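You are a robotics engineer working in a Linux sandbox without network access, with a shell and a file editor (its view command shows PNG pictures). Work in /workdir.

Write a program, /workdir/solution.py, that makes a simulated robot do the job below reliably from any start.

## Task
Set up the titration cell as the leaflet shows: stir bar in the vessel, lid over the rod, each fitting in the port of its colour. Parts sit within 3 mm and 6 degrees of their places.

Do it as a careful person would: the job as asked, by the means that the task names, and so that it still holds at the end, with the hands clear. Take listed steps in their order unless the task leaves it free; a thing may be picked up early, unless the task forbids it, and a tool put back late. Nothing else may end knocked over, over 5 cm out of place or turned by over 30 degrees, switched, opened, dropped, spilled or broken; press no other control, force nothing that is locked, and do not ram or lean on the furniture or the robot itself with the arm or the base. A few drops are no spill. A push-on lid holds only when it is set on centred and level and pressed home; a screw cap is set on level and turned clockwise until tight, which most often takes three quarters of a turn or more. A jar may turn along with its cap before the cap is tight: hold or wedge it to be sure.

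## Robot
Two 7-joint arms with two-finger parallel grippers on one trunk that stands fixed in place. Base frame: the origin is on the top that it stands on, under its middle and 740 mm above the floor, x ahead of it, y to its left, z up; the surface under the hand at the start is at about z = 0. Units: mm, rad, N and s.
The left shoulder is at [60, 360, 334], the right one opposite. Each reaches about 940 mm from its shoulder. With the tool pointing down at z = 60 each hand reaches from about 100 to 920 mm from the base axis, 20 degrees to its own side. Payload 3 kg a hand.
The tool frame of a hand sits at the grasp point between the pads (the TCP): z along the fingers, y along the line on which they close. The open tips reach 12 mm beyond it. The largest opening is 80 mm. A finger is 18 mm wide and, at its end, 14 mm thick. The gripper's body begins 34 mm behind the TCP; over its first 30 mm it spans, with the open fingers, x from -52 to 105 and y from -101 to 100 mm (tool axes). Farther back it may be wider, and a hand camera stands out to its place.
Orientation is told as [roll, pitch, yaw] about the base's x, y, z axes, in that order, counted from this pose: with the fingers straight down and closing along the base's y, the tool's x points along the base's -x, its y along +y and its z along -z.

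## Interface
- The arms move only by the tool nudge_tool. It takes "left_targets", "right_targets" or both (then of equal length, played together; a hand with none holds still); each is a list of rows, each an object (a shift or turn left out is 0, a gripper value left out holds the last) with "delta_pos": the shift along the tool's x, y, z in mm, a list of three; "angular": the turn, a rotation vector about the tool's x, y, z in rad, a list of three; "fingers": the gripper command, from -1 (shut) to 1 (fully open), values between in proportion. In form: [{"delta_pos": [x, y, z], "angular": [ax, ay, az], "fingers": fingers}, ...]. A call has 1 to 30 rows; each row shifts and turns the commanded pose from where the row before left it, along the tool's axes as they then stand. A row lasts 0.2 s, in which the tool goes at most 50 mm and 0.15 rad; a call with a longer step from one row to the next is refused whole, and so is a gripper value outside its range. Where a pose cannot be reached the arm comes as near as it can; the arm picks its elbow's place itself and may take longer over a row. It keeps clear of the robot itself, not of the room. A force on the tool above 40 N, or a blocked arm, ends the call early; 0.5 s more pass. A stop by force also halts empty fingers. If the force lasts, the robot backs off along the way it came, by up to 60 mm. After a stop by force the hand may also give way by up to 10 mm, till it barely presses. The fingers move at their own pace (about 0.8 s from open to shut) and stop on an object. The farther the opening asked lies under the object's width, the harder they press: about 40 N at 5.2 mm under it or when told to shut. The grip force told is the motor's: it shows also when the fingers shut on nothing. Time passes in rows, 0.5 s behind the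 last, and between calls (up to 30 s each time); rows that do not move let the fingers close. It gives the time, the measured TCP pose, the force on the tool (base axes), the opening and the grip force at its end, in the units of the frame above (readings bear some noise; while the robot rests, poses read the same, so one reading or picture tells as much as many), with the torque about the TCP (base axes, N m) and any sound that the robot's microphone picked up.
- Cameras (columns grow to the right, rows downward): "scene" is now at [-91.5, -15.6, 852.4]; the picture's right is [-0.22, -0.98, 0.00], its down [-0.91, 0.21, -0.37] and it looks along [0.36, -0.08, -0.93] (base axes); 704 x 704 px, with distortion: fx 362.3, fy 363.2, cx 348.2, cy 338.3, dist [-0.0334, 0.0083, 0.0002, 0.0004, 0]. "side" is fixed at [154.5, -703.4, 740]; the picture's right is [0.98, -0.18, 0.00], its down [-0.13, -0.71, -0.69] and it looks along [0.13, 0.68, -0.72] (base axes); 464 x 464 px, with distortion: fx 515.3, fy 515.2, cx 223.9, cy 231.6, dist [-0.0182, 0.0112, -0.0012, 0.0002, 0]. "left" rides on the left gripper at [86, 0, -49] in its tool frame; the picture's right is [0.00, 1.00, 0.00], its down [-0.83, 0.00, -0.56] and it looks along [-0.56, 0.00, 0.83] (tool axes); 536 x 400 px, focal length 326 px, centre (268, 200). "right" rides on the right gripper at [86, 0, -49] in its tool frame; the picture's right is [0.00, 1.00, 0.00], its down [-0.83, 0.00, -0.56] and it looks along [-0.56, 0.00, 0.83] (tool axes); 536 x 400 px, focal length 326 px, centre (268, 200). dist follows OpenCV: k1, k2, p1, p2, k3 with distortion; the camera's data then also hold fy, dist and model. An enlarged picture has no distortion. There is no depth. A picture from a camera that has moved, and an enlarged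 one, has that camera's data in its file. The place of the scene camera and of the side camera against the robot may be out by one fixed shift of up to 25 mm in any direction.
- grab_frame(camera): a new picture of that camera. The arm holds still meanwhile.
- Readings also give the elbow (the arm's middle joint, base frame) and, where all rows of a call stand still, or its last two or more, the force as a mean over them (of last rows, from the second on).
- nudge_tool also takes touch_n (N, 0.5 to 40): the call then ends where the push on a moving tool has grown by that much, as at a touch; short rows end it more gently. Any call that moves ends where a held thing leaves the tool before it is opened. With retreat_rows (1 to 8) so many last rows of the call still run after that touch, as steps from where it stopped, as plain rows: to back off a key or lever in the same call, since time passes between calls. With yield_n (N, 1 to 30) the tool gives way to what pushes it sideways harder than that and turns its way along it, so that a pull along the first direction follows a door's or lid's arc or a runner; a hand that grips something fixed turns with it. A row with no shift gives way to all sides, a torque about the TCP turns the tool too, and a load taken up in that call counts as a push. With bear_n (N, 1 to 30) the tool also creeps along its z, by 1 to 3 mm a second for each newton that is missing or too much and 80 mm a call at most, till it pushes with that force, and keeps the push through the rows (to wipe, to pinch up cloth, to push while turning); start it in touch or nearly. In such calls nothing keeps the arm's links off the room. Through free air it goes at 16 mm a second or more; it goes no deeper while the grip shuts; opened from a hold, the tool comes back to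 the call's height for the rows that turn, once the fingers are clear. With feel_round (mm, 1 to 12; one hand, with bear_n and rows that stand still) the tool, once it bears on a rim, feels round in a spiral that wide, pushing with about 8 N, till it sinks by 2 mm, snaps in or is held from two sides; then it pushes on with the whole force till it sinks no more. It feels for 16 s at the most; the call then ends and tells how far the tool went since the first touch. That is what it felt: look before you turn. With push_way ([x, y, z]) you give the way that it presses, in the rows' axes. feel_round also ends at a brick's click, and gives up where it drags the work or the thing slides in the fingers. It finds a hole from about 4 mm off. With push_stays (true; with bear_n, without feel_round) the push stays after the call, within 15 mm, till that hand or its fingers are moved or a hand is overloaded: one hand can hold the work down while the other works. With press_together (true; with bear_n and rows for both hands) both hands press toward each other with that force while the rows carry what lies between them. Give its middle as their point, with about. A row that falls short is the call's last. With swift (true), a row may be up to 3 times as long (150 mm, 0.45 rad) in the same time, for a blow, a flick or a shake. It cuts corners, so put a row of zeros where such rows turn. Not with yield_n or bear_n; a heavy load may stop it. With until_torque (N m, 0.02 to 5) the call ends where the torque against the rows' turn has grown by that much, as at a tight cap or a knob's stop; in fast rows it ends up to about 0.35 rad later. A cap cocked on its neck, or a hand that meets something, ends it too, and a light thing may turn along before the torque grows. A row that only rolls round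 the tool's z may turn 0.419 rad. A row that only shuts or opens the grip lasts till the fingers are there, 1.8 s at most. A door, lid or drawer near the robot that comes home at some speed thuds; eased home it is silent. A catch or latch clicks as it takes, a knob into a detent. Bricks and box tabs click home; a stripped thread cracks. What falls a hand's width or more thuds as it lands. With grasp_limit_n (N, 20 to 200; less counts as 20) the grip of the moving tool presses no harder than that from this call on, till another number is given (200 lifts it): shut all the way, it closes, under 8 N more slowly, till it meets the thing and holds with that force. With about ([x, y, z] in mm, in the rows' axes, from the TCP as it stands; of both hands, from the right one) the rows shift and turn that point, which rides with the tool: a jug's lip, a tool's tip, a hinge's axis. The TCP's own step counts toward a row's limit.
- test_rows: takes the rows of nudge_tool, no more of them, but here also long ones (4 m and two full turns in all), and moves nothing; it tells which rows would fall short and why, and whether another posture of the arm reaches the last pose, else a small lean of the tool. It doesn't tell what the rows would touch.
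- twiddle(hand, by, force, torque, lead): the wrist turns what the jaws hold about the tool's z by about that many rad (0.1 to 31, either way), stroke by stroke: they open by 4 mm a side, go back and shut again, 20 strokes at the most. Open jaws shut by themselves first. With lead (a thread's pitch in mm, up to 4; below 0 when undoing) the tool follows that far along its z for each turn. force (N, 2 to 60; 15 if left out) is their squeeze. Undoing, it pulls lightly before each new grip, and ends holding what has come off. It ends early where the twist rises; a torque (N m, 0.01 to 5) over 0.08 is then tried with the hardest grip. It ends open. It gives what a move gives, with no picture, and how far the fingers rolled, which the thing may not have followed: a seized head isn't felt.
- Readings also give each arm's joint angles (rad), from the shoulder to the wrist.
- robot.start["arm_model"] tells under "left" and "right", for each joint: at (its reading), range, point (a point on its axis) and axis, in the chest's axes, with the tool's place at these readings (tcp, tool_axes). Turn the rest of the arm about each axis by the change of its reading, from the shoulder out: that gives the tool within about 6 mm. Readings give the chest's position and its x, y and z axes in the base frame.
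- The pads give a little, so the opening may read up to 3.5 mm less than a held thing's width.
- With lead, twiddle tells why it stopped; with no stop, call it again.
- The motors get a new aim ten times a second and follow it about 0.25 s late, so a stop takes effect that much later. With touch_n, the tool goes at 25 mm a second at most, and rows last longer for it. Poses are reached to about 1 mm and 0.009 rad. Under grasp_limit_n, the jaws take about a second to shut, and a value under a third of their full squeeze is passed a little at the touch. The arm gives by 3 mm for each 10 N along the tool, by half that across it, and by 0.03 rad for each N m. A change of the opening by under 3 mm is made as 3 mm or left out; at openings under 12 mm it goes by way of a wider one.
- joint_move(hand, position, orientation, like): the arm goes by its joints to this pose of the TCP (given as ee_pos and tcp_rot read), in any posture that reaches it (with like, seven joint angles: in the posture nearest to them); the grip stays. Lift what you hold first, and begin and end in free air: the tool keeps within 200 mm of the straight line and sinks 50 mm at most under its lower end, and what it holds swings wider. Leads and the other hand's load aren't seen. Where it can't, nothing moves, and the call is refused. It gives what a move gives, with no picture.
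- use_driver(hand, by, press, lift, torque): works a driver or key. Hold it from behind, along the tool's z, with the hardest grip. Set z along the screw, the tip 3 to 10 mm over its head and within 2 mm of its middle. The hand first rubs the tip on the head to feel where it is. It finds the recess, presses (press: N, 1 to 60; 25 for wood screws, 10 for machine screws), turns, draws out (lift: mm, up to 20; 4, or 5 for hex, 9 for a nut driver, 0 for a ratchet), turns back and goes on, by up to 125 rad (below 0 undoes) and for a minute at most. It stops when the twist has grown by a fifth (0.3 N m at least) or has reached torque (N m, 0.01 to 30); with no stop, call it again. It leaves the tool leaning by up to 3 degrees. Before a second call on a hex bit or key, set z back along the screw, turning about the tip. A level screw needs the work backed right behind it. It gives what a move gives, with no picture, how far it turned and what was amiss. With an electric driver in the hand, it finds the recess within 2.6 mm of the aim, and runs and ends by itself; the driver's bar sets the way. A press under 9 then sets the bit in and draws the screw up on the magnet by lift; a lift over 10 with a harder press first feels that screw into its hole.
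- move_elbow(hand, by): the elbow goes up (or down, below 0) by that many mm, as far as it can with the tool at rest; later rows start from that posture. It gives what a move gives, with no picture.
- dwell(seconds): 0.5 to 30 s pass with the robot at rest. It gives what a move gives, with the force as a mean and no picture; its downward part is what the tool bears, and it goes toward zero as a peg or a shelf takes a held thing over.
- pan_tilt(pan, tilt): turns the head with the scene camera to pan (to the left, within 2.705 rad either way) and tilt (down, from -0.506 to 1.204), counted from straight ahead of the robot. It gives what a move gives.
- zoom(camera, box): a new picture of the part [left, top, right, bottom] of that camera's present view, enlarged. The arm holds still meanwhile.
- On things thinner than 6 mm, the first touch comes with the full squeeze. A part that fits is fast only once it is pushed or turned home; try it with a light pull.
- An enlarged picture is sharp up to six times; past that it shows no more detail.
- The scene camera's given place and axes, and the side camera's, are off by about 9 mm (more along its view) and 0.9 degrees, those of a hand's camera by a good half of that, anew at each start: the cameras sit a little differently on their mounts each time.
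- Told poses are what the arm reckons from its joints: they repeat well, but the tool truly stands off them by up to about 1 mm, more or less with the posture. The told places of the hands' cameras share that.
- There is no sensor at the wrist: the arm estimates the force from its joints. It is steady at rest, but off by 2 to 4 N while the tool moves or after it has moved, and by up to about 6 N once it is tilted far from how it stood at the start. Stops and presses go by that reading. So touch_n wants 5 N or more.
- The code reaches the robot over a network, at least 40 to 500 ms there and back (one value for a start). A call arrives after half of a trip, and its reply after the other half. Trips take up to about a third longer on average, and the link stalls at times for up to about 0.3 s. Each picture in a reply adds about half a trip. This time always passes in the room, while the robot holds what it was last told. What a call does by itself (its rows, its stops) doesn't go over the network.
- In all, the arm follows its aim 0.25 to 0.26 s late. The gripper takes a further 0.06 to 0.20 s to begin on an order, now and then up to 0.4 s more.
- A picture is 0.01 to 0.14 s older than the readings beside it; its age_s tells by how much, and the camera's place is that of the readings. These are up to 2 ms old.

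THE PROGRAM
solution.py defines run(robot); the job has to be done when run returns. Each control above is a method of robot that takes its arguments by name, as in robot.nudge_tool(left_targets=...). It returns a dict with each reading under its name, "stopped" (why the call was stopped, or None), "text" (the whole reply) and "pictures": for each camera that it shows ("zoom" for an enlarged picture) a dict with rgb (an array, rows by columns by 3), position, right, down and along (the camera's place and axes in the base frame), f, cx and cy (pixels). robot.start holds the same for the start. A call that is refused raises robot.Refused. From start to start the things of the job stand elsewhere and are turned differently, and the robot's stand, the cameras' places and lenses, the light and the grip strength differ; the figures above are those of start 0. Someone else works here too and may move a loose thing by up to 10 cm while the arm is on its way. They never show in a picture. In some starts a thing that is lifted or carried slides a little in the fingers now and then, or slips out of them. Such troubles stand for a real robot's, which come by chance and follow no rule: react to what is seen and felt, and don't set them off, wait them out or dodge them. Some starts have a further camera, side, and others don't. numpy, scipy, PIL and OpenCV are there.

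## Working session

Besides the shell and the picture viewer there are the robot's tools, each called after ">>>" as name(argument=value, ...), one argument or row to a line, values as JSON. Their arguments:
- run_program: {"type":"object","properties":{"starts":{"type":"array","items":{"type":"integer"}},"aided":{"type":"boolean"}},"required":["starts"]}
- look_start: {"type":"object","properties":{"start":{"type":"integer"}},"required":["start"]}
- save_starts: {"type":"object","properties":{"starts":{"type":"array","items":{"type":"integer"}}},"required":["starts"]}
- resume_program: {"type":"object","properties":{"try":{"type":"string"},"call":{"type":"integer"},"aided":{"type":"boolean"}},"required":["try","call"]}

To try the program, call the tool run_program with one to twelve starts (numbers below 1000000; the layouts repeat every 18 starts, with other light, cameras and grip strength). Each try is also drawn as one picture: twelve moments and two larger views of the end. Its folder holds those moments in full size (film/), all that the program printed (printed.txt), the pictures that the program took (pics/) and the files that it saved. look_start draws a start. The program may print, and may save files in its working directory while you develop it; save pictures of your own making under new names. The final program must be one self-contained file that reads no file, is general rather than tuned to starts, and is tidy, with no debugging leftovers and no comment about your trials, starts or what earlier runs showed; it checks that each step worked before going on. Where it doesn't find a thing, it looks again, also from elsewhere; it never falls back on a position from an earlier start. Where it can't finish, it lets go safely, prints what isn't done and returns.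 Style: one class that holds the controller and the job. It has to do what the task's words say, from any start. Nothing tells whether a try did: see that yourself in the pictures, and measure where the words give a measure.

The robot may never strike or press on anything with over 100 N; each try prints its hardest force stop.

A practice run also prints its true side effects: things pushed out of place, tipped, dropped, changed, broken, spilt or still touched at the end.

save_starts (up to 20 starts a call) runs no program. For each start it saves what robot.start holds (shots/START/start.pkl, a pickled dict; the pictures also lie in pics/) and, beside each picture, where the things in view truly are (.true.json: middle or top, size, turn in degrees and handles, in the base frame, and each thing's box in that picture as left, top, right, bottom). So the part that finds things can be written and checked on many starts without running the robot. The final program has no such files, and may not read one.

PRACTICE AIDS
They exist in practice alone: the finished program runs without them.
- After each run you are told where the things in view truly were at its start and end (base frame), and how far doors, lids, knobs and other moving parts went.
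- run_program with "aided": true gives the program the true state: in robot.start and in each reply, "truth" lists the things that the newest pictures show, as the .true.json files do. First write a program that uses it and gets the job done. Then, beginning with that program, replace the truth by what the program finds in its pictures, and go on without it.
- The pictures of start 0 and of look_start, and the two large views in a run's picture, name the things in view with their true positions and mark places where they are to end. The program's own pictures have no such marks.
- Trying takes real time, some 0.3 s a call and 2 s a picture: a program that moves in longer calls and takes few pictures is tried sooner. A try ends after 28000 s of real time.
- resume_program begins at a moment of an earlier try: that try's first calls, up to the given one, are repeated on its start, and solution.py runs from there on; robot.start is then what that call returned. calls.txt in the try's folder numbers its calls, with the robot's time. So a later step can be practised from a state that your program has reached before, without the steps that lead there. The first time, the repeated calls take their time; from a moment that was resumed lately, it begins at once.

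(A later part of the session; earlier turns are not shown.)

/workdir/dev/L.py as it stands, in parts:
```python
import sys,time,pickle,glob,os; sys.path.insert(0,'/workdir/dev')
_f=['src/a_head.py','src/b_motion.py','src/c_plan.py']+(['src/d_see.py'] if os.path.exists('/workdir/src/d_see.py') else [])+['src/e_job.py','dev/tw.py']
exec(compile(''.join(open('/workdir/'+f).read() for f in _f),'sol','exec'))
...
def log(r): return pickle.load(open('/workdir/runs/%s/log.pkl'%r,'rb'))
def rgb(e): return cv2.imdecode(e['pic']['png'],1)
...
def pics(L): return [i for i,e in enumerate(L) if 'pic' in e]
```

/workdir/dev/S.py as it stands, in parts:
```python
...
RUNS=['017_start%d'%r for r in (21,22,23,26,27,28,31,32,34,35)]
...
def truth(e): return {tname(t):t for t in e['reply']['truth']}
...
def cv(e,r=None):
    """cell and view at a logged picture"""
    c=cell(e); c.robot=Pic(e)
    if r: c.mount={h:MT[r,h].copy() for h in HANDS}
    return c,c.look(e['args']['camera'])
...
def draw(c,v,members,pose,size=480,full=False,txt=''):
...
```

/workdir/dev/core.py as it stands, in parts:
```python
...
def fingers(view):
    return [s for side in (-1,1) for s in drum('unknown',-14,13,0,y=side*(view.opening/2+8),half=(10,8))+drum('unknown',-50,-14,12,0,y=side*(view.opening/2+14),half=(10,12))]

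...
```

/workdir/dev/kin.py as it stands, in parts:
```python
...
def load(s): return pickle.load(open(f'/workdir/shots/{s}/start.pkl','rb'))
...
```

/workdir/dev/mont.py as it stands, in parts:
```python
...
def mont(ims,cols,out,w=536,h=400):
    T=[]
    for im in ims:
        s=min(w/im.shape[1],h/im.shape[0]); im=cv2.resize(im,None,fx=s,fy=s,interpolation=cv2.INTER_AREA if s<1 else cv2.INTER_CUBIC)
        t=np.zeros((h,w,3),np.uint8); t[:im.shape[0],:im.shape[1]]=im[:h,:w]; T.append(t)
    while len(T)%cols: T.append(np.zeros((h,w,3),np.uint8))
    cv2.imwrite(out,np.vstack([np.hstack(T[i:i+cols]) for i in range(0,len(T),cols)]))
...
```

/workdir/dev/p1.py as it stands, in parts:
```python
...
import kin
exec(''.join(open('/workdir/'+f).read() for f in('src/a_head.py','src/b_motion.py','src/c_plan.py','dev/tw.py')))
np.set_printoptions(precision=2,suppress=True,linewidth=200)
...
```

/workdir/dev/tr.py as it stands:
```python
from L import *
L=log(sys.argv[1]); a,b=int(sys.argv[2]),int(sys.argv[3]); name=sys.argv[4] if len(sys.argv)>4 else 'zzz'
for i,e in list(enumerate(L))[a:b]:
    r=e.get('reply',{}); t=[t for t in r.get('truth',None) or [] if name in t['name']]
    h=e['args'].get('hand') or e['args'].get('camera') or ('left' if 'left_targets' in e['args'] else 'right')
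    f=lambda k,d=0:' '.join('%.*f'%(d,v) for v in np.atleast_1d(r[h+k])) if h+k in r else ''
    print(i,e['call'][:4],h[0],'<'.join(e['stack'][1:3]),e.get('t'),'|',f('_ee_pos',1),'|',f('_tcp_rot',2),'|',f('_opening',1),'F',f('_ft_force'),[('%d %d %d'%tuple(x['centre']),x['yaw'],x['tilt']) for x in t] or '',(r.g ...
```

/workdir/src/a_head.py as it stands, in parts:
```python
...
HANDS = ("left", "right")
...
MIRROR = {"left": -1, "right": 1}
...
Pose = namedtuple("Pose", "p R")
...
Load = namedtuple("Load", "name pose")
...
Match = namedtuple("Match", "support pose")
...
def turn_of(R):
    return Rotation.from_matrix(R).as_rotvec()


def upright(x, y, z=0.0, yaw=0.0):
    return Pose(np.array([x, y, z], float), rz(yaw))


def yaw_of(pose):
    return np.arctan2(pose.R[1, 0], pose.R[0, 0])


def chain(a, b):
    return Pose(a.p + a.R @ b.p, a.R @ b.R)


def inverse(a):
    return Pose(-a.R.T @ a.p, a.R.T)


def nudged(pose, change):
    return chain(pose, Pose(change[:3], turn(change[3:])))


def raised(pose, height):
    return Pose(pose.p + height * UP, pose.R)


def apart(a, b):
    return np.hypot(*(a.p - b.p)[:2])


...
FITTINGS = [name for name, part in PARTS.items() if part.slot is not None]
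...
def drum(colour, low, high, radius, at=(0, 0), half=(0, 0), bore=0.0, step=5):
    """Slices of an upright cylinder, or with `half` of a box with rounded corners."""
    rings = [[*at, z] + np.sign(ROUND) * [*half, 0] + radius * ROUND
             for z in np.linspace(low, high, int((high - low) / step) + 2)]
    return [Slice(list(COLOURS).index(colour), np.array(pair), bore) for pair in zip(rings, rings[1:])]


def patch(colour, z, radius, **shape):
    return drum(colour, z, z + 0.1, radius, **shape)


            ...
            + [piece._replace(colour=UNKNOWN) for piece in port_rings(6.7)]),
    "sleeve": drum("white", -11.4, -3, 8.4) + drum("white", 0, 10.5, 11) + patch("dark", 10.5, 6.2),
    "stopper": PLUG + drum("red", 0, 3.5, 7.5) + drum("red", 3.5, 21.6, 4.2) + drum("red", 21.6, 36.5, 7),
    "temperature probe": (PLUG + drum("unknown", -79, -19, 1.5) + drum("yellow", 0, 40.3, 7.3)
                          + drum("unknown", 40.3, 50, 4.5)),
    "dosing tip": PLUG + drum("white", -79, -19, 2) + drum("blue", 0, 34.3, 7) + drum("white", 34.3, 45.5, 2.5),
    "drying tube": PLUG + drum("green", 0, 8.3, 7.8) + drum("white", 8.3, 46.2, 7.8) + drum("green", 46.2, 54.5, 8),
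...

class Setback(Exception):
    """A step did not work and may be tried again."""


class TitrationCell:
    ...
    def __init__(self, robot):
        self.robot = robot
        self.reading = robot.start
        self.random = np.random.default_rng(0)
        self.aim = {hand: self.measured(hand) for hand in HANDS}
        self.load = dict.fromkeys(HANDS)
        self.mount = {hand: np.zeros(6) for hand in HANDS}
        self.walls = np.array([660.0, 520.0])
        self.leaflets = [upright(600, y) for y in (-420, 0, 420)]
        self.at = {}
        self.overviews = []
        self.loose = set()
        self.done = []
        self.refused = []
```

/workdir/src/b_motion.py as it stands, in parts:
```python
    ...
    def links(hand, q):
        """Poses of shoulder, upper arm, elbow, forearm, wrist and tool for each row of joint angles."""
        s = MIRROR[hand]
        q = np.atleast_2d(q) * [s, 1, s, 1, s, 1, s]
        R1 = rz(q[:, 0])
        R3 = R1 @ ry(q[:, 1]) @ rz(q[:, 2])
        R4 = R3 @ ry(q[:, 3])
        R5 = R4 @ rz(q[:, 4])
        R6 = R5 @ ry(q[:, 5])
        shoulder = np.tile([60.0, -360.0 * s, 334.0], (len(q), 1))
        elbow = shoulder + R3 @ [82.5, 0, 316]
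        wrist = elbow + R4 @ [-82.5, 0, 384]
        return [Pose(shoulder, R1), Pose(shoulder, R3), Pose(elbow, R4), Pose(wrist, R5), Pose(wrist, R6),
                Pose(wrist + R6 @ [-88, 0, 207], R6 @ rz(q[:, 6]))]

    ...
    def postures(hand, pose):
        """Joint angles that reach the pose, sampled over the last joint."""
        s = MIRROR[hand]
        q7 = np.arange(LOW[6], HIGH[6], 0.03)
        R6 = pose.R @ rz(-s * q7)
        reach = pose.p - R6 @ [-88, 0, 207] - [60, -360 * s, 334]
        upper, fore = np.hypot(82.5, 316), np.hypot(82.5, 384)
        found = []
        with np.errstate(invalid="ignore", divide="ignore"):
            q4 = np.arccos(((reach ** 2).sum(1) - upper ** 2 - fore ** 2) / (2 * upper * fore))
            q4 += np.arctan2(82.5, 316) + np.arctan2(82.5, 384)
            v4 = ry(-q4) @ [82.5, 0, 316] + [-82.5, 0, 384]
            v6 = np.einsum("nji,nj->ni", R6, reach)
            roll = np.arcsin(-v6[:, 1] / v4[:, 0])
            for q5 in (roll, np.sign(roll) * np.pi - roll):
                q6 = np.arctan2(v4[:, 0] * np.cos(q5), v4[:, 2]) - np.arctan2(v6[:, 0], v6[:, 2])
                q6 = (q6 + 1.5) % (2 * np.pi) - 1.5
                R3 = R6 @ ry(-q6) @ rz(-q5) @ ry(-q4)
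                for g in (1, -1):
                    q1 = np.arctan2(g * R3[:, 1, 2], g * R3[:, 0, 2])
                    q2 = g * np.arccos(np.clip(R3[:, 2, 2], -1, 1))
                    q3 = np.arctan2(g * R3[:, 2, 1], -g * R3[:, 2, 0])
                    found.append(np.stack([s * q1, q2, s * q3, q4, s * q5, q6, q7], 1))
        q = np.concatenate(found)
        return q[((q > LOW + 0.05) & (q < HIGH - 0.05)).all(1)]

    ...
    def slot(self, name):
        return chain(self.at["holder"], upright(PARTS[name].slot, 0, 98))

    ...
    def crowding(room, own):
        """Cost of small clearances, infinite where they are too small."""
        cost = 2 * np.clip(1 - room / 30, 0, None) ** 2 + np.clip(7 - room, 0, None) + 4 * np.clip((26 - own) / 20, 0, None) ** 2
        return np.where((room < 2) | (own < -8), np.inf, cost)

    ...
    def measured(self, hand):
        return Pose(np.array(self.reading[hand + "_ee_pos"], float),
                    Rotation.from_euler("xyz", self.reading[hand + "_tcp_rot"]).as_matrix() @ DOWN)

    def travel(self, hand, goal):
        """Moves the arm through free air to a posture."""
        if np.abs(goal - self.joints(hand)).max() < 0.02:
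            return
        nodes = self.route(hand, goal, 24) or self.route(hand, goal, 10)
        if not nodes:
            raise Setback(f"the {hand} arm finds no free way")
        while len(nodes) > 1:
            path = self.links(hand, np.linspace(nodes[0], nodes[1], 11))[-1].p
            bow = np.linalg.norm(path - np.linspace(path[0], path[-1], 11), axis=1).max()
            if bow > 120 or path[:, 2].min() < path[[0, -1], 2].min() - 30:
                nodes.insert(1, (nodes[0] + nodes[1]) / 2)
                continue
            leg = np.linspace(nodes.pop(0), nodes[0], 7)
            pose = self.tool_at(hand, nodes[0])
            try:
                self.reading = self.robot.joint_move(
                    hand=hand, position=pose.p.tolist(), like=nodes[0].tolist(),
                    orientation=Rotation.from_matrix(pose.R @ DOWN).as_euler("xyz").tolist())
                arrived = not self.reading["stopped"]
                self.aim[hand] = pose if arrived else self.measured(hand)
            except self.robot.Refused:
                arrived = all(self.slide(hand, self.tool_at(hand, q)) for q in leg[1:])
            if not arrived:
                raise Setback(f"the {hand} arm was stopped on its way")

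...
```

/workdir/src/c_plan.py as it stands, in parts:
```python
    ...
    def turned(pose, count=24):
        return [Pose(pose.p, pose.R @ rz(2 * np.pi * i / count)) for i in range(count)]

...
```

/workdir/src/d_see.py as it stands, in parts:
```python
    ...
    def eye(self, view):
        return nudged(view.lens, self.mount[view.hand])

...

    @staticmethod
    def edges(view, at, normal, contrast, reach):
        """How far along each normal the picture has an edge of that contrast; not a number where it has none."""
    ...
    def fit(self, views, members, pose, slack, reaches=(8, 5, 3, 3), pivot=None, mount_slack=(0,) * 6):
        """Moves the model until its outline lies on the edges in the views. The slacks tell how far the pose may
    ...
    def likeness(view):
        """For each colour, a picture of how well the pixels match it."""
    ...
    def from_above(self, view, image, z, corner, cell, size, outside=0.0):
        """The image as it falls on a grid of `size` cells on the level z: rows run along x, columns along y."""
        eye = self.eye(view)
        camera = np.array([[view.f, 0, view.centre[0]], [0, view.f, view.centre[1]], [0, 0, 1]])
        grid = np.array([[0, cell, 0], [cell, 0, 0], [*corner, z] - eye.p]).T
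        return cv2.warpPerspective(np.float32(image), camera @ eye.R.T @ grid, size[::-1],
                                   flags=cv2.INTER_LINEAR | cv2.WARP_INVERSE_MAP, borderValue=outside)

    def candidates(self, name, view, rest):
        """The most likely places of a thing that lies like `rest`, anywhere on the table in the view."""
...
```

View /workdir/v/a.png

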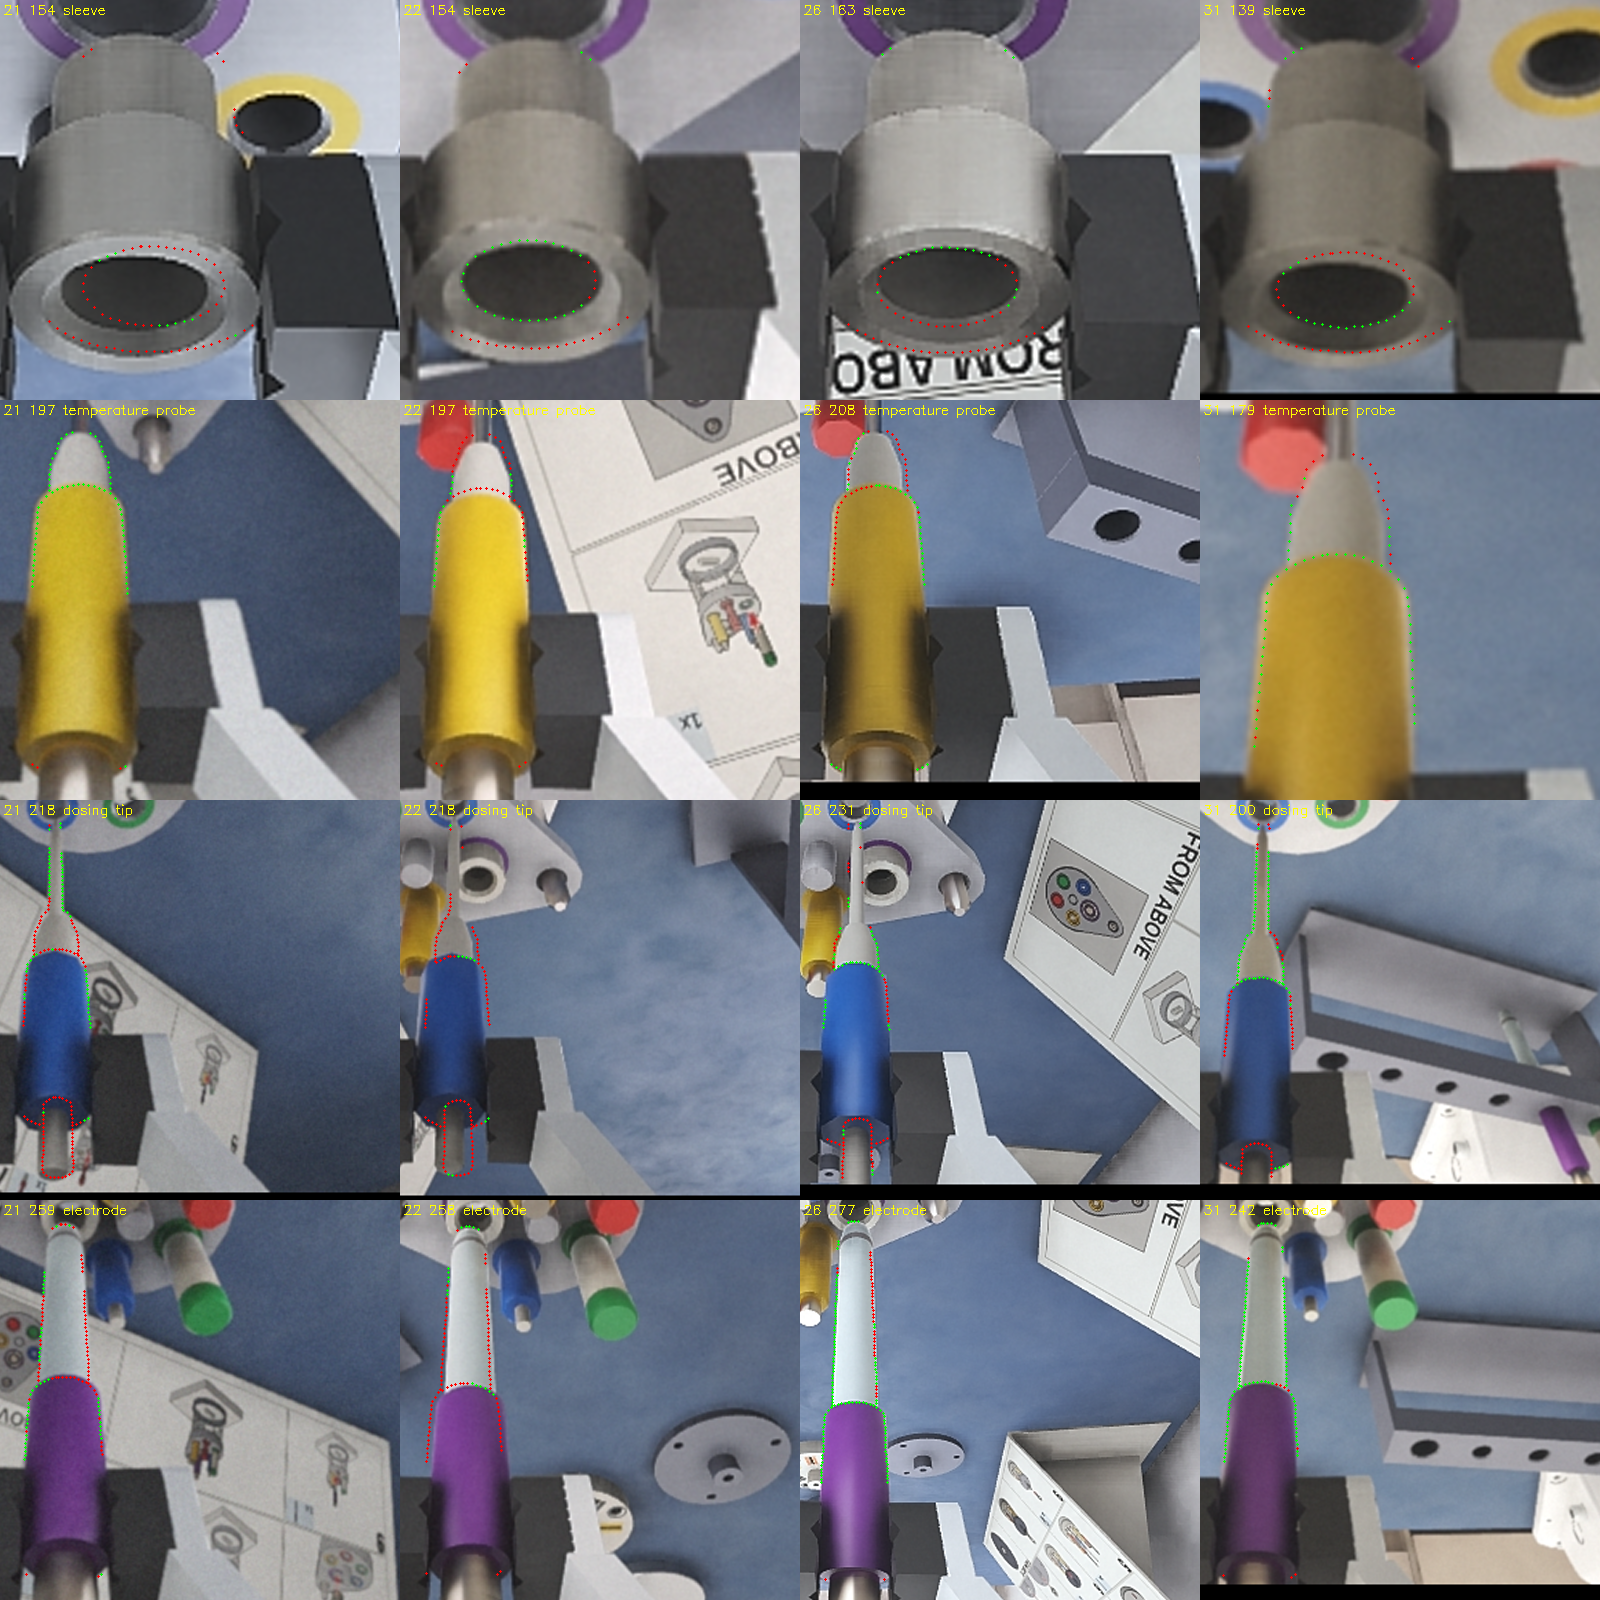

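```bash
cd /workdir && python3 - <<'EOF'
import re
def sub(f,a,b,n=1):
    s=open(f).read(); assert s.count(a)>=1,(f,a); open(f,'w').write(s.replace(a,b) if n==0 else s.replace(a,b,n))
A='src/a_head.py';B='src/b_motion.py';D='src/d_see.py'
# per-hand offset
sub(A,"""        self.aim = {hand: self.measured(hand) for hand in HANDS}
""","""        self.offset = {hand: np.zeros(3) for hand in HANDS}
        self.aim = {hand: self.measured(hand) for hand in HANDS}
""")
sub(B,"""    @staticmethod
    def links(hand, q):""","""    def shoulder(self, hand):
        return np.array([60.0, -360.0 * MIRROR[hand], 334.0]) + self.offset[hand]

    def links(self, hand, q):""")
sub(B,"np.tile([60.0, -360.0 * s, 334.0], (len(q), 1))","np.tile(self.shoulder(hand), (len(q), 1))")
sub(B,"""    @staticmethod
    def postures(hand, pose):""","""    def postures(self, hand, pose):""")
sub(B,"- [60, -360 * s, 334]","- self.shoulder(hand)")
sub(B,"""Pose(np.array(self.reading[hand + "_ee_pos"], float),""","""Pose(self.reading[hand + "_ee_pos"] + self.offset[hand],""")
sub(B,"position=pose.p.tolist()","position=(pose.p - self.offset[hand]).tolist()")
sub(D,"return nudged(view.lens, self.mount[view.hand])","return nudged(Pose(view.lens.p + self.offset[view.hand], view.lens.R), self.mount[view.hand])")
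sub(B,"""        cost = 2 * np.clip(1 - room / 30, 0, None) ** 2 + np.clip(7 - room, 0, None) + 4 * np.clip((26 - own) / 20, 0, None) ** 2
""","""        cost = (2 * np.clip(1 - room / 30, 0, None) ** 2 + np.clip(7 - room, 0, None)
                + 4 * np.clip((26 - own) / 20, 0, None) ** 2)
""")
sub(A,"""

class Setback""","""# The share of its outline that a thing must show to be believed at a new place.
PROOF = {"leaflet": 0.33, "stand": 0.7, "holder": 0.75, "vessel": 0.5, "stir bar": 0.95, "lid": 0.88}


class Setback""")
s=open(D).read()
s+='''
    def matches(self, name, views):
        """The places on the table where these views show the thing, the surest first."""
        rest, found = upright(0, 0, 5 * (name == "stir bar")), []
        for view in views:
            for likelihood, guess in self.candidates(name, view, rest):
                support, pose = self.fit([view], self.members(name), guess, (10, 10, 3, 0.01, 0.01, 0.2), (10, 6, 3, 3))
                if support > PROOF[name]:
                    found.append(Match(support + 0.3 * likelihood, upright(*pose.p[:2], rest.p[2], yaw_of(pose))))
        return [match.pose for match in sorted(found, key=lambda match: -match.support)]

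    def note(self, name, pose):
        """Records a thing's place. Of the turns that look alike, it keeps the one nearest to the last."""
        last = self.at.get(name, pose)
        alike = self.turned(upright(*pose.p, yaw_of(pose)), {"vessel": 360, "stir bar": 2}.get(name, 1))
        self.at[name] = min(alike, key=lambda pose: np.linalg.norm(pose.R - last.R))

    def stands_at(self, name, pose, view):
        return self.fit([view], {name: upright(0, 0)}, pose, (1.5, 1.5, 0.3, 0.01, 0.01, 0), (5, 3, 3)).support > 0.42

    def sight(self, name, view):
        """Finds a thing in the view, at its last place or elsewhere. Tells whether it did."""
        if name in FITTINGS:
            return self.sight("holder", view) and self.stands_at(name, self.slot(name), view)
        if name in self.at:
            slacks = [(1, 1, 0.3, 0.002, 0.002, 0.015)] * (name == "stand") + [(3, 3, 0.5, 0.002, 0.002, 0.05)]
            match = max((self.fit([view], self.members(name), self.at[name], slack, (12, 8, 5, 3, 3))
                         for slack in slacks), key=lambda match: match.support - 0.03 * apart(match.pose, self.at[name]))
            if match.support > 0.48:
                self.note(name, match.pose)
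                return True
        for pose in self.matches(name, [view])[:1]:
            self.note(name, self.fit([view], self.members(name), pose, (3, 3, 0.5, 0.002, 0.002, 0.05)).pose)
            return True
        return False

    def table_map(self, view, corner, cell, size, outside=0.0):
        return self.from_above(view, self.likeness(view)[0], 0, corner, cell, size, outside) > 0.35

    def map_room(self, views):
        """Finds the walls where the table ends, and the leaflets that stand on it."""
        table = np.any([self.table_map(view, (0, 0), 4, (300, 300)) for view in views], 0)
        table = cv2.morphologyEx(np.uint8(table), cv2.MORPH_OPEN, np.ones((7, 7)))
        if table.any():
            self.walls = 4.0 * np.argwhere(table).max(0) - [10, 0]
        leaflets = []
        for pose in self.matches("leaflet", views):
            if all(apart(pose, other) > 200 for other in leaflets):
                leaflets.append(pose)
        self.leaflets = leaflets or self.leaflets

    def is_bare(self, spot):
        """Whether a view from above showed nothing but table around the spot."""
        return any(self.table_map(view, spot.p[:2] - 56, 4, (29, 29)).mean() > 0.97 for view in self.overviews)

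    def check_load(self, hand, view):
        """Looks how the held part sits between the fingers."""
        name, held = self.load[hand]
        members, pose = {name: upright(0, 0)}, chain(view.tool, held)
        best = self.fit([view], members, pose, (0.7, 0.7, 0.7, 0.005, 0.005, 0.01), (6, 3, 3), view.tool)
        bar = best.support + 0.2
        if bar > 0.95 or name == "stir bar":
            return
        for sunk, tilt in itertools.product((0, 6), (0, 0.12, -0.12, 0.26, -0.26)):
            pivot = nudged(raised(view.tool, -sunk), np.array([0, 0, 0, 0, tilt, 0]))
            match = self.fit([view], members, chain(pivot, held), (1, 0.7, 3, 0.005, 0.06, 0.03), (12, 8, 5, 3), pivot)
            if match.support > max(bar, best.support, 0.6):
                best = match
                self.load[hand] = Load(name, chain(inverse(view.tool), match.pose))
'''
open(D,'w').write(s)
EOF
cat > dev/u4.py <<'EOF'
from S import *
cv2.setNumThreads(1)
for r in RUNS[int(sys.argv[1])::2]:
    L=log(r); n=0
    for i in pics(L):
        e=L[i]; c,v=cv(e,r); ld=c.load[v.hand]
        if not ld: continue
        n+=1; c.check_load(v.hand,v); t=truth(e).get(ld.name)
        if c.load[v.hand] is not ld or (t and t['tilt']>2 and ld.name!='stir bar'):
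            d=chain(c.load[v.hand].pose,inverse(ld.pose)); print(r[-2:],i,ld.name,d.p,np.degrees(turn_of(d.R)),'true tilt',t and t['tilt'])
    print(r,n)
EOF
cd dev; export OMP_NUM_THREADS=1; (python3 u4.py 0 > u4a.txt 2>&1 & python3 u4.py 1 > u4b.txt 2>&1; wait); cat u4a.txt u4b.txt
```

```text
21 76 vessel [-1.97  0.54  2.12] [0.03 0.8  0.57] true tilt 0
017_start21 27
23 137 sleeve [0. 0. 0.] [0. 0. 0.] true tilt 5
23 139 sleeve [-0.  0. -0.] [0. 0. 0.] true tilt 5
017_start23 29
017_start27 27
31 74 vessel [-0.88  0.03 -1.7 ] [ 0.02 -0.52 -0.53] true tilt 0
017_start31 27
34 165 sleeve [2.23 0.36 0.52] [ 0.01 -6.07 -0.16] true tilt 0
34 167 sleeve [0.46 0.69 1.48] [-0.02 -5.41 -0.1 ] true tilt 0
017_start34 30
22 154 sleeve [ 0.32  0.26 -0.39] [-0.01 -5.62  0.  ] true tilt 0
017_start22 27
017_start26 30
28 141 lid [-0.  0. -0.] [0. 0. 0.] true tilt 16
28 144 lid [ 0. -0.  0.] [0. 0. 0.] true tilt 17
28 146 lid [ 0. -0.  0.] [0. 0. 0.] true tilt 17
28 165 sleeve [ 0.37  0.77 -1.26] [-0.01 -3.29 -0.01] true tilt 0
017_start28 30
017_start32 30
017_start35 31
```

```bash
cd /workdir/dev && export OMP_NUM_THREADS=1; cat > u5.py <<'EOF'
from S import *
ims=[]
for r,i in eval(sys.argv[1]):
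    r='017_start%d'%r; L=log(r)
    c,v=cv(L[i],r); ld=c.load[v.hand]
    if ld:
        p=chain(v.tool,ld.pose); ims.append(draw(c,v,c.members(ld.name),p,size=500,full=True,txt='%s %d %s'%(r[-2:],i,ld.name))[:375])
    else: ims.append(cv2.resize(rgb(L[i])[...,::-1],(500,375)))
mont(ims,3,'../v/a.png',500,375)
EOF
python3 tr.py 017_start28 118 150 lid | cut -c1-200; python3 u5.py "[(28,128),(28,136),(28,141),(28,146),(23,137),(34,165)]"
```

```text
118 nudg r put<install 182.6 | 230.5 159.9 110.6 | -0.00 -0.00 2.64 | 14.9 F 0 1 1 [('205 343 19', -46.0, 0)]   
119 nudg r put<install 184.6 | 230.6 159.3 170.4 | -0.00 -0.00 2.64 | 14.9 F 1 -0 -1 [('205 343 19', -46.0, 0)]   
120 grab r put<install 184.6 |  |  |  F  [('205 343 19', -46.0, 0)]   
121 nudg r withdraw<put 186.4 | 230.3 159.6 230.0 | 0.00 -0.00 2.64 | 14.9 F -0 1 -1 [('205 343 19', -46.0, 0)]   
122 nudg r take<install 188.0 | 230.4 159.8 229.8 | -0.00 -0.00 2.64 | 26.1 F -0 1 -1 [('205 343 19', -46.0, 0)]   
123 join r reach<close_in 190.2 | 261.8 217.3 300.5 | 0.28 0.26 3.05 | 26.1 F 1 2 -1 [('205 343 19', -46.0, 0)]   
124 join r reach<close_in 192.0 | 196.0 332.5 214.7 | 0.00 -0.25 -2.89 | 26.1 F 0 -2 1 [('205 343 19', -46.0, 0)]   
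125 grab r close_in<take 192.0 |  |  |  F  [('205 343 19', -46.0, 0)]   
126 nudg r close_in<take 193.9 | 196.6 332.2 97.7 | 0.00 -0.25 -2.89 | 26.1 F -1 -0 2 [('205 343 19', -46.0, 0)]   
127 grab r close_in<take 193.9 |  |  |  F  [('205 343 19', -46.0, 0)]   
128 nudg r close_in<take 195.1 | 196.5 332.4 98.1 | 0.00 -0.25 -2.90 | 26.1 F -1 -0 2 [('205 343 19', -46.0, 0)]   
129 nudg r take<install 195.9 | 196.6 332.4 96.9 | 0.00 -0.25 -2.90 | 26.1 F -1 -0 1 [('205 343 19', -46.0, 0)]   
130 nudg r withdraw<take 198.2 | 196.6 332.5 215.0 | 0.00 -0.25 -2.90 | 26.1 F -0 -0 -0 [('205 343 19', -46.0, 0)]   
131 nudg r take<install 199.9 | 196.4 332.4 214.6 | 0.00 -0.25 -2.90 | 26.1 F -0 -0 -0 [('205 343 19', -46.0, 0)]   
132 join r reach<close_in 201.3 | 255.7 276.3 232.5 | 0.23 -0.22 -2.96 | 26.1 F 1 0 -0 [('205 343 19', -46.0, 0)]   
133 join r reach<close_in 203.1 | 198.2 333.5 216.1 | 0.00 -0.50 -2.90 | 26.1 F -1 -2 2 [('205 343 19', -46.0, 0)]   
134 grab r close_in<take 203.1 |  |  |  F  [('205 343 19', -46.0, 0)]   
135 nudg r close_in<take 205.0 | 197.9 333.3 95.6 | 0.00 -0.50 -2.90 | 26.1 F -1 -1 2 [('205 343 19', -46.0, 0)]   
136 grab r close_in<take 205.0 |  |  |  F  [('205 343 19', -46.0, 0)]   
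137 nudg r close_in<take 206.1 | 198.0 333.2 95.9 | 0.00 -0.50 -2.90 | 26.1 F -1 -1 2 [('205 343 19', -46.0, 0)]   
138 nudg r take<install 209.2 | 197.8 333.6 35.4 | 0.00 -0.50 -2.90 | 26.1 F 0 -2 1 [('205 343 19', -46.0, 0)]   
139 nudg r take<install 210.5 | 197.8 333.6 35.5 | 0.00 -0.50 -2.90 | 12.5 F 0 -2 2 [('205 343 19', -46.0, 0)]   
140 nudg r withdraw<take 213.5 | 198.4 332.7 216.0 | 0.00 -0.50 -2.90 | 12.5 F -0 -2 1 [('207 343 203', -46.0, 16)]   
141 grab r take<install 213.5 |  |  |  F  [('207 343 202', -46.0, 16)]   
142 join r reach<close_in 218.4 | 346.6 238.8 422.2 | -0.46 -0.16 1.50 | 12.5 F 1 4 -2 [('355 223 417', -164.0, 42)]   
143 join r reach<close_in 221.3 | 228.4 159.3 212.5 | -0.00 -0.50 0.54 | 12.5 F 1 2 -0 [('222 147 199', 151.0, 17)]   
144 grab r close_in<put 221.3 |  |  |  F  [('222 147 199', 151.0, 17)]   
145 nudg r close_in<put 222.4 | 229.6 158.9 196.1 | -0.00 -0.50 0.54 | 12.5 F 0 2 -0 [('223 146 183', 151.0, 17)]   
146 grab r close_in<put 222.4 |  |  |  F  [('223 146 183', 151.0, 17)]   
147 nudg r close_in<put 223.5 | 229.5 159.7 197.2 | -0.00 -0.50 0.54 | 12.5 F 0 1 -1 [('223 147 184', 151.0, 17)]   
148 nudg r put<install 227.2 | 229.3 159.8 150.4 | -0.00 -0.50 0.54 | 12.5 F -1 2 -0 [('224 148 135', 151.0, 9)] stopped in row 13 (right hand): the force on the tool changed by as mu  
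149 nudg r put<install 228.3 | 230.3 160.1 150.4 | -0.00 -0.50 0.54 | 21.4 F 0 2 -0 [('223 146 121', 151.0, 0)]   Traceback (most recent call last):
  File "/workdir/dev/u5.py", line 5, in <module>
    c,v=cv(L[i],r); ld=c.load[v.hand]
        ~~^^^^^^^^
  File "/workdir/dev/S.py", line 10, in cv
    c=cell(e); c.robot=Pic(e)
  File "/workdir/dev/L.py", line 15, in cell
    st=unplain(e['state']); r=Rb(); r.start=st['reading']; c=TitrationCell(r); vars(c).update(st); return c
               ~^^^^^^^^^
KeyError: 'state'
```

```bash
cd /workdir/dev && export OMP_NUM_THREADS=1; python3 -c "
from S import *
L=log('017_start28'); print(L[129]['reply']['text'][:600]); print(L[129]['args']['right_targets'][:2], L[128]['reply']['right_joint angles'])
"; python3 u5.py "[(28,127),(28,136),(28,141),(28,146),(23,137),(34,165)]"
```

```text
t: 195.9
left_ee_pos: [338.0, 359.9, 743.2]
left_tcp_rot: [0.002, 0.209, 0.002]
left_ft_force: [-0.1, -0.3, 1.0]
left_torque: [0.07, 0.08, 0.0]
left_opening: 14.9
left_grasp_force: 0.2
left_joint angles: [0.017, -0.298, -0.01, 1.197, -0.003, 2.452, 0.007]
left_elbow: [45.8, 361.0, 659.9]
right_ee_pos: [196.6, 332.4, 96.9]
right_tcp_rot: [0.002, -0.249, -2.895]
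right_ft_force: [-0.9, -0.3, 1.4]
right_torque: [0.07, -0.23, 0.05]
right_opening: 26.1
right_grasp_force: 0.0
right_joint angles: [0.606, 1.253, 1.115, 1.354, -0.873, 1.237, -1.67]
right_elbow: [274.1, -122.0, 398.1]
right hand out of r
[{'delta_pos': [1.1418644273285674, 0.0, 4.471903484818361], 'angular': [0.0, 0.0, 0.0]}, {'delta_pos': [1.1418644273285674, 0.0, 4.471903484818361], 'angular': [0.0, 0.0, 0.0]}] [0.604, 1.251, 1.115, 1.354, -0.871, 1.237, -1.67]
```

View /workdir/v/a.png

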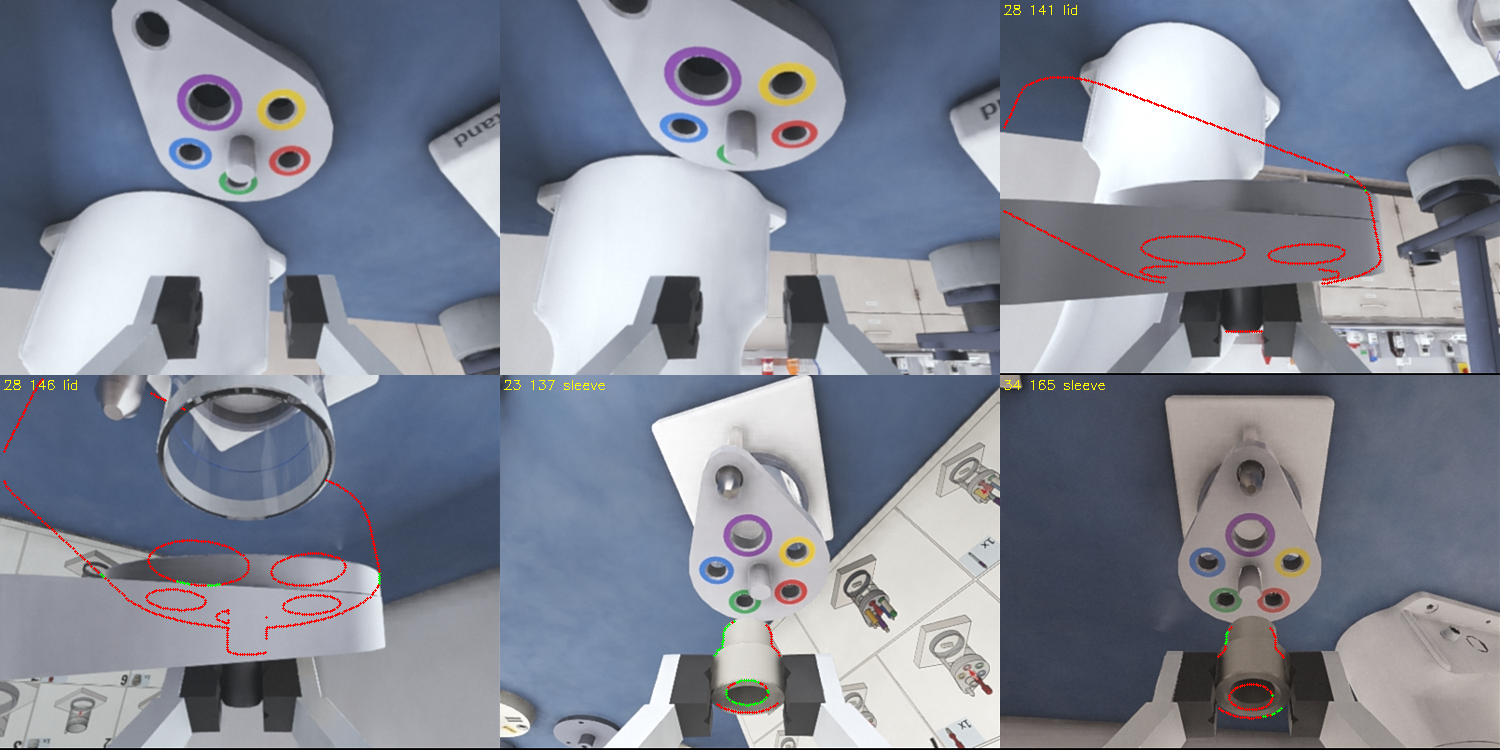

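```bash
cd /workdir && python3 - <<'EOF'
def sub(f,a,b,n=1):
    s=open(f).read(); assert s.count(a)>=1,(f,a); open(f,'w').write(s.replace(a,b) if n==0 else s.replace(a,b,n))
A='src/a_head.py';B='src/b_motion.py';D='src/d_see.py'
sub(A,'''    "sleeve": drum("white", -11.4, -3, 8.4) + drum("white", 0, 10.5, 11) + patch("dark", 10.5, 6.2),
''','''    "sleeve": (drum("white", -11.4, -3, 8.4) + drum("white", 0, 10.2, 11) + patch("dark", 10.2, 6.4)
               + drum("white", 10.4, 11.8, 11, bore=0.72)),
''')
sub(A,'''drum("blue", 0, 34.3, 7) + drum("white", 34.3, 45.5, 2.5)''','''drum("blue", 0, 35, 6.8) + drum("unknown", 35, 45.5, 2.5)''')
EOF
cd dev; export OMP_NUM_THREADS=1; (python3 u4.py 0 > u4a.txt 2>&1 & python3 u4.py 1 > u4b.txt 2>&1; wait); cat u4a.txt u4b.txt; cat p1.py pall.sh
```

```text
21 76 vessel [-1.97  0.54  2.12] [0.03 0.8  0.57] true tilt 0
017_start21 27
23 137 sleeve [0. 0. 0.] [0. 0. 0.] true tilt 5
23 139 sleeve [-0.  0. -0.] [0. 0. 0.] true tilt 5
017_start23 29
017_start27 27
31 74 vessel [-0.88  0.03 -1.7 ] [ 0.02 -0.52 -0.53] true tilt 0
017_start31 27
017_start34 30
017_start22 27
017_start26 30
28 141 lid [-0.  0. -0.] [0. 0. 0.] true tilt 16
28 144 lid [ 0. -0.  0.] [0. 0. 0.] true tilt 17
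28 146 lid [ 0. -0.  0.] [0. 0. 0.] true tilt 17
017_start28 30
017_start32 30
017_start35 31
import sys,time; sys.path.insert(0,'/workdir/dev')
import kin
exec(''.join(open('/workdir/'+f).read() for f in('src/a_head.py','src/b_motion.py','src/c_plan.py','dev/tw.py')))
np.set_printoptions(precision=2,suppress=True,linewidth=200)
class Rb: pass
for s in eval(sys.argv[1]):
    r=Rb(); r.start=dict(kin.load(s)); T={**kin.truth(s+18),**kin.truth(s)}; c=TitrationCell(r); c.is_bare=lambda s:True
    c.walls,c.leaflets=room_of(s)
    for t in T.values():
        if tname(t) in('stand','vessel','stir bar','lid','holder'): c.at[tname(t)]=tpose(t)
    if 'holder' not in c.at:
        for t in T.values():
            if tname(t) in FITTINGS: c.at['holder']=chain(tpose(t),upright(-PARTS[tname(t)].slot,0,-tpose(t).p[2]))
    print('start',s,c.walls,'stand',c.at['stand'].p[:2])
    def go(h,q):
        try: n=len(c.route(h,q,24) or c.route(h,q,10))
        except TypeError:
            a=c.joints(h); print(a,q,c.tool_at(h,a).p,c.tool_at(h,q).p,c.load[h] and c.load[h].name,np.array(c.gaps(h,np.array([a,q]),c.tip_balls(c.reading[h+'_opening'],c.load[h])))); raise Setback('no free way')
        c.reading[h+'_joint angles']=q; return n-1
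    try: print('  park',go('left',PARKED),go('right',PARKED))
    except Setback as e: print('  ',e)
    for n in PARTS:
        t0=time.time()
        if c.whereabouts(n) is None: print('  FAIL no truth',n); c.done.append(n); c.at[n]=c.seat(n); continue
        try:
          for k in range(2):
            _,way,g,spot=c.plan(n); h=way.hand; o=HANDS[h=='left']; k0=go(o,PARKED); k1=go(h,way.above); c.load[h]=Load(n,inverse(g)); c.reading[h+'_opening']=PARTS[n].width
            d=c.ways_down(h,n,g,[spot] if spot else c.goals(n,g),{})[0]
            k2=go(h,d.above); c.load[h]=None
            print('  %-9.9s %s tilt %.2f take %.1f put %.1f legs %d %d %s %.1fs'%(n,h[0],np.arccos(-g.R[2,2]),way.cost,d.cost,k1,k2,'RELAY %s'%spot.p if spot else 'ends'*bool(c.by_its_ends(n,g)),time.time()-t0))
            c.at[n]=chain(d.pose,inverse(g))
            if not spot: break
        except Setback as e: print('  ',n,'FAIL',e); c.load=dict.fromkeys(HANDS)
        c.done.append(n); c.at[n]=c.seat(n)
cd /workdir; (python3 dev/p1.py 'range(0,9)' > /tmp/p1a.txt 2>&1 &  python3 dev/p1.py 'range(9,18)' > /tmp/p1b.txt 2>&1; wait); cat /tmp/p1a.txt /tmp/p1b.txt | awk '/start/{printf "\n%s:",$2; next} /FAIL|Error|no free|RELAY|tilt 0.[3-9]|take ([7-9]|[0-9][0-9])|put ([7-9]|[0-9][0-9])/{gsub(/ +/," "); gsub(/legs . ./,""); printf "%s;",$0}'
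```

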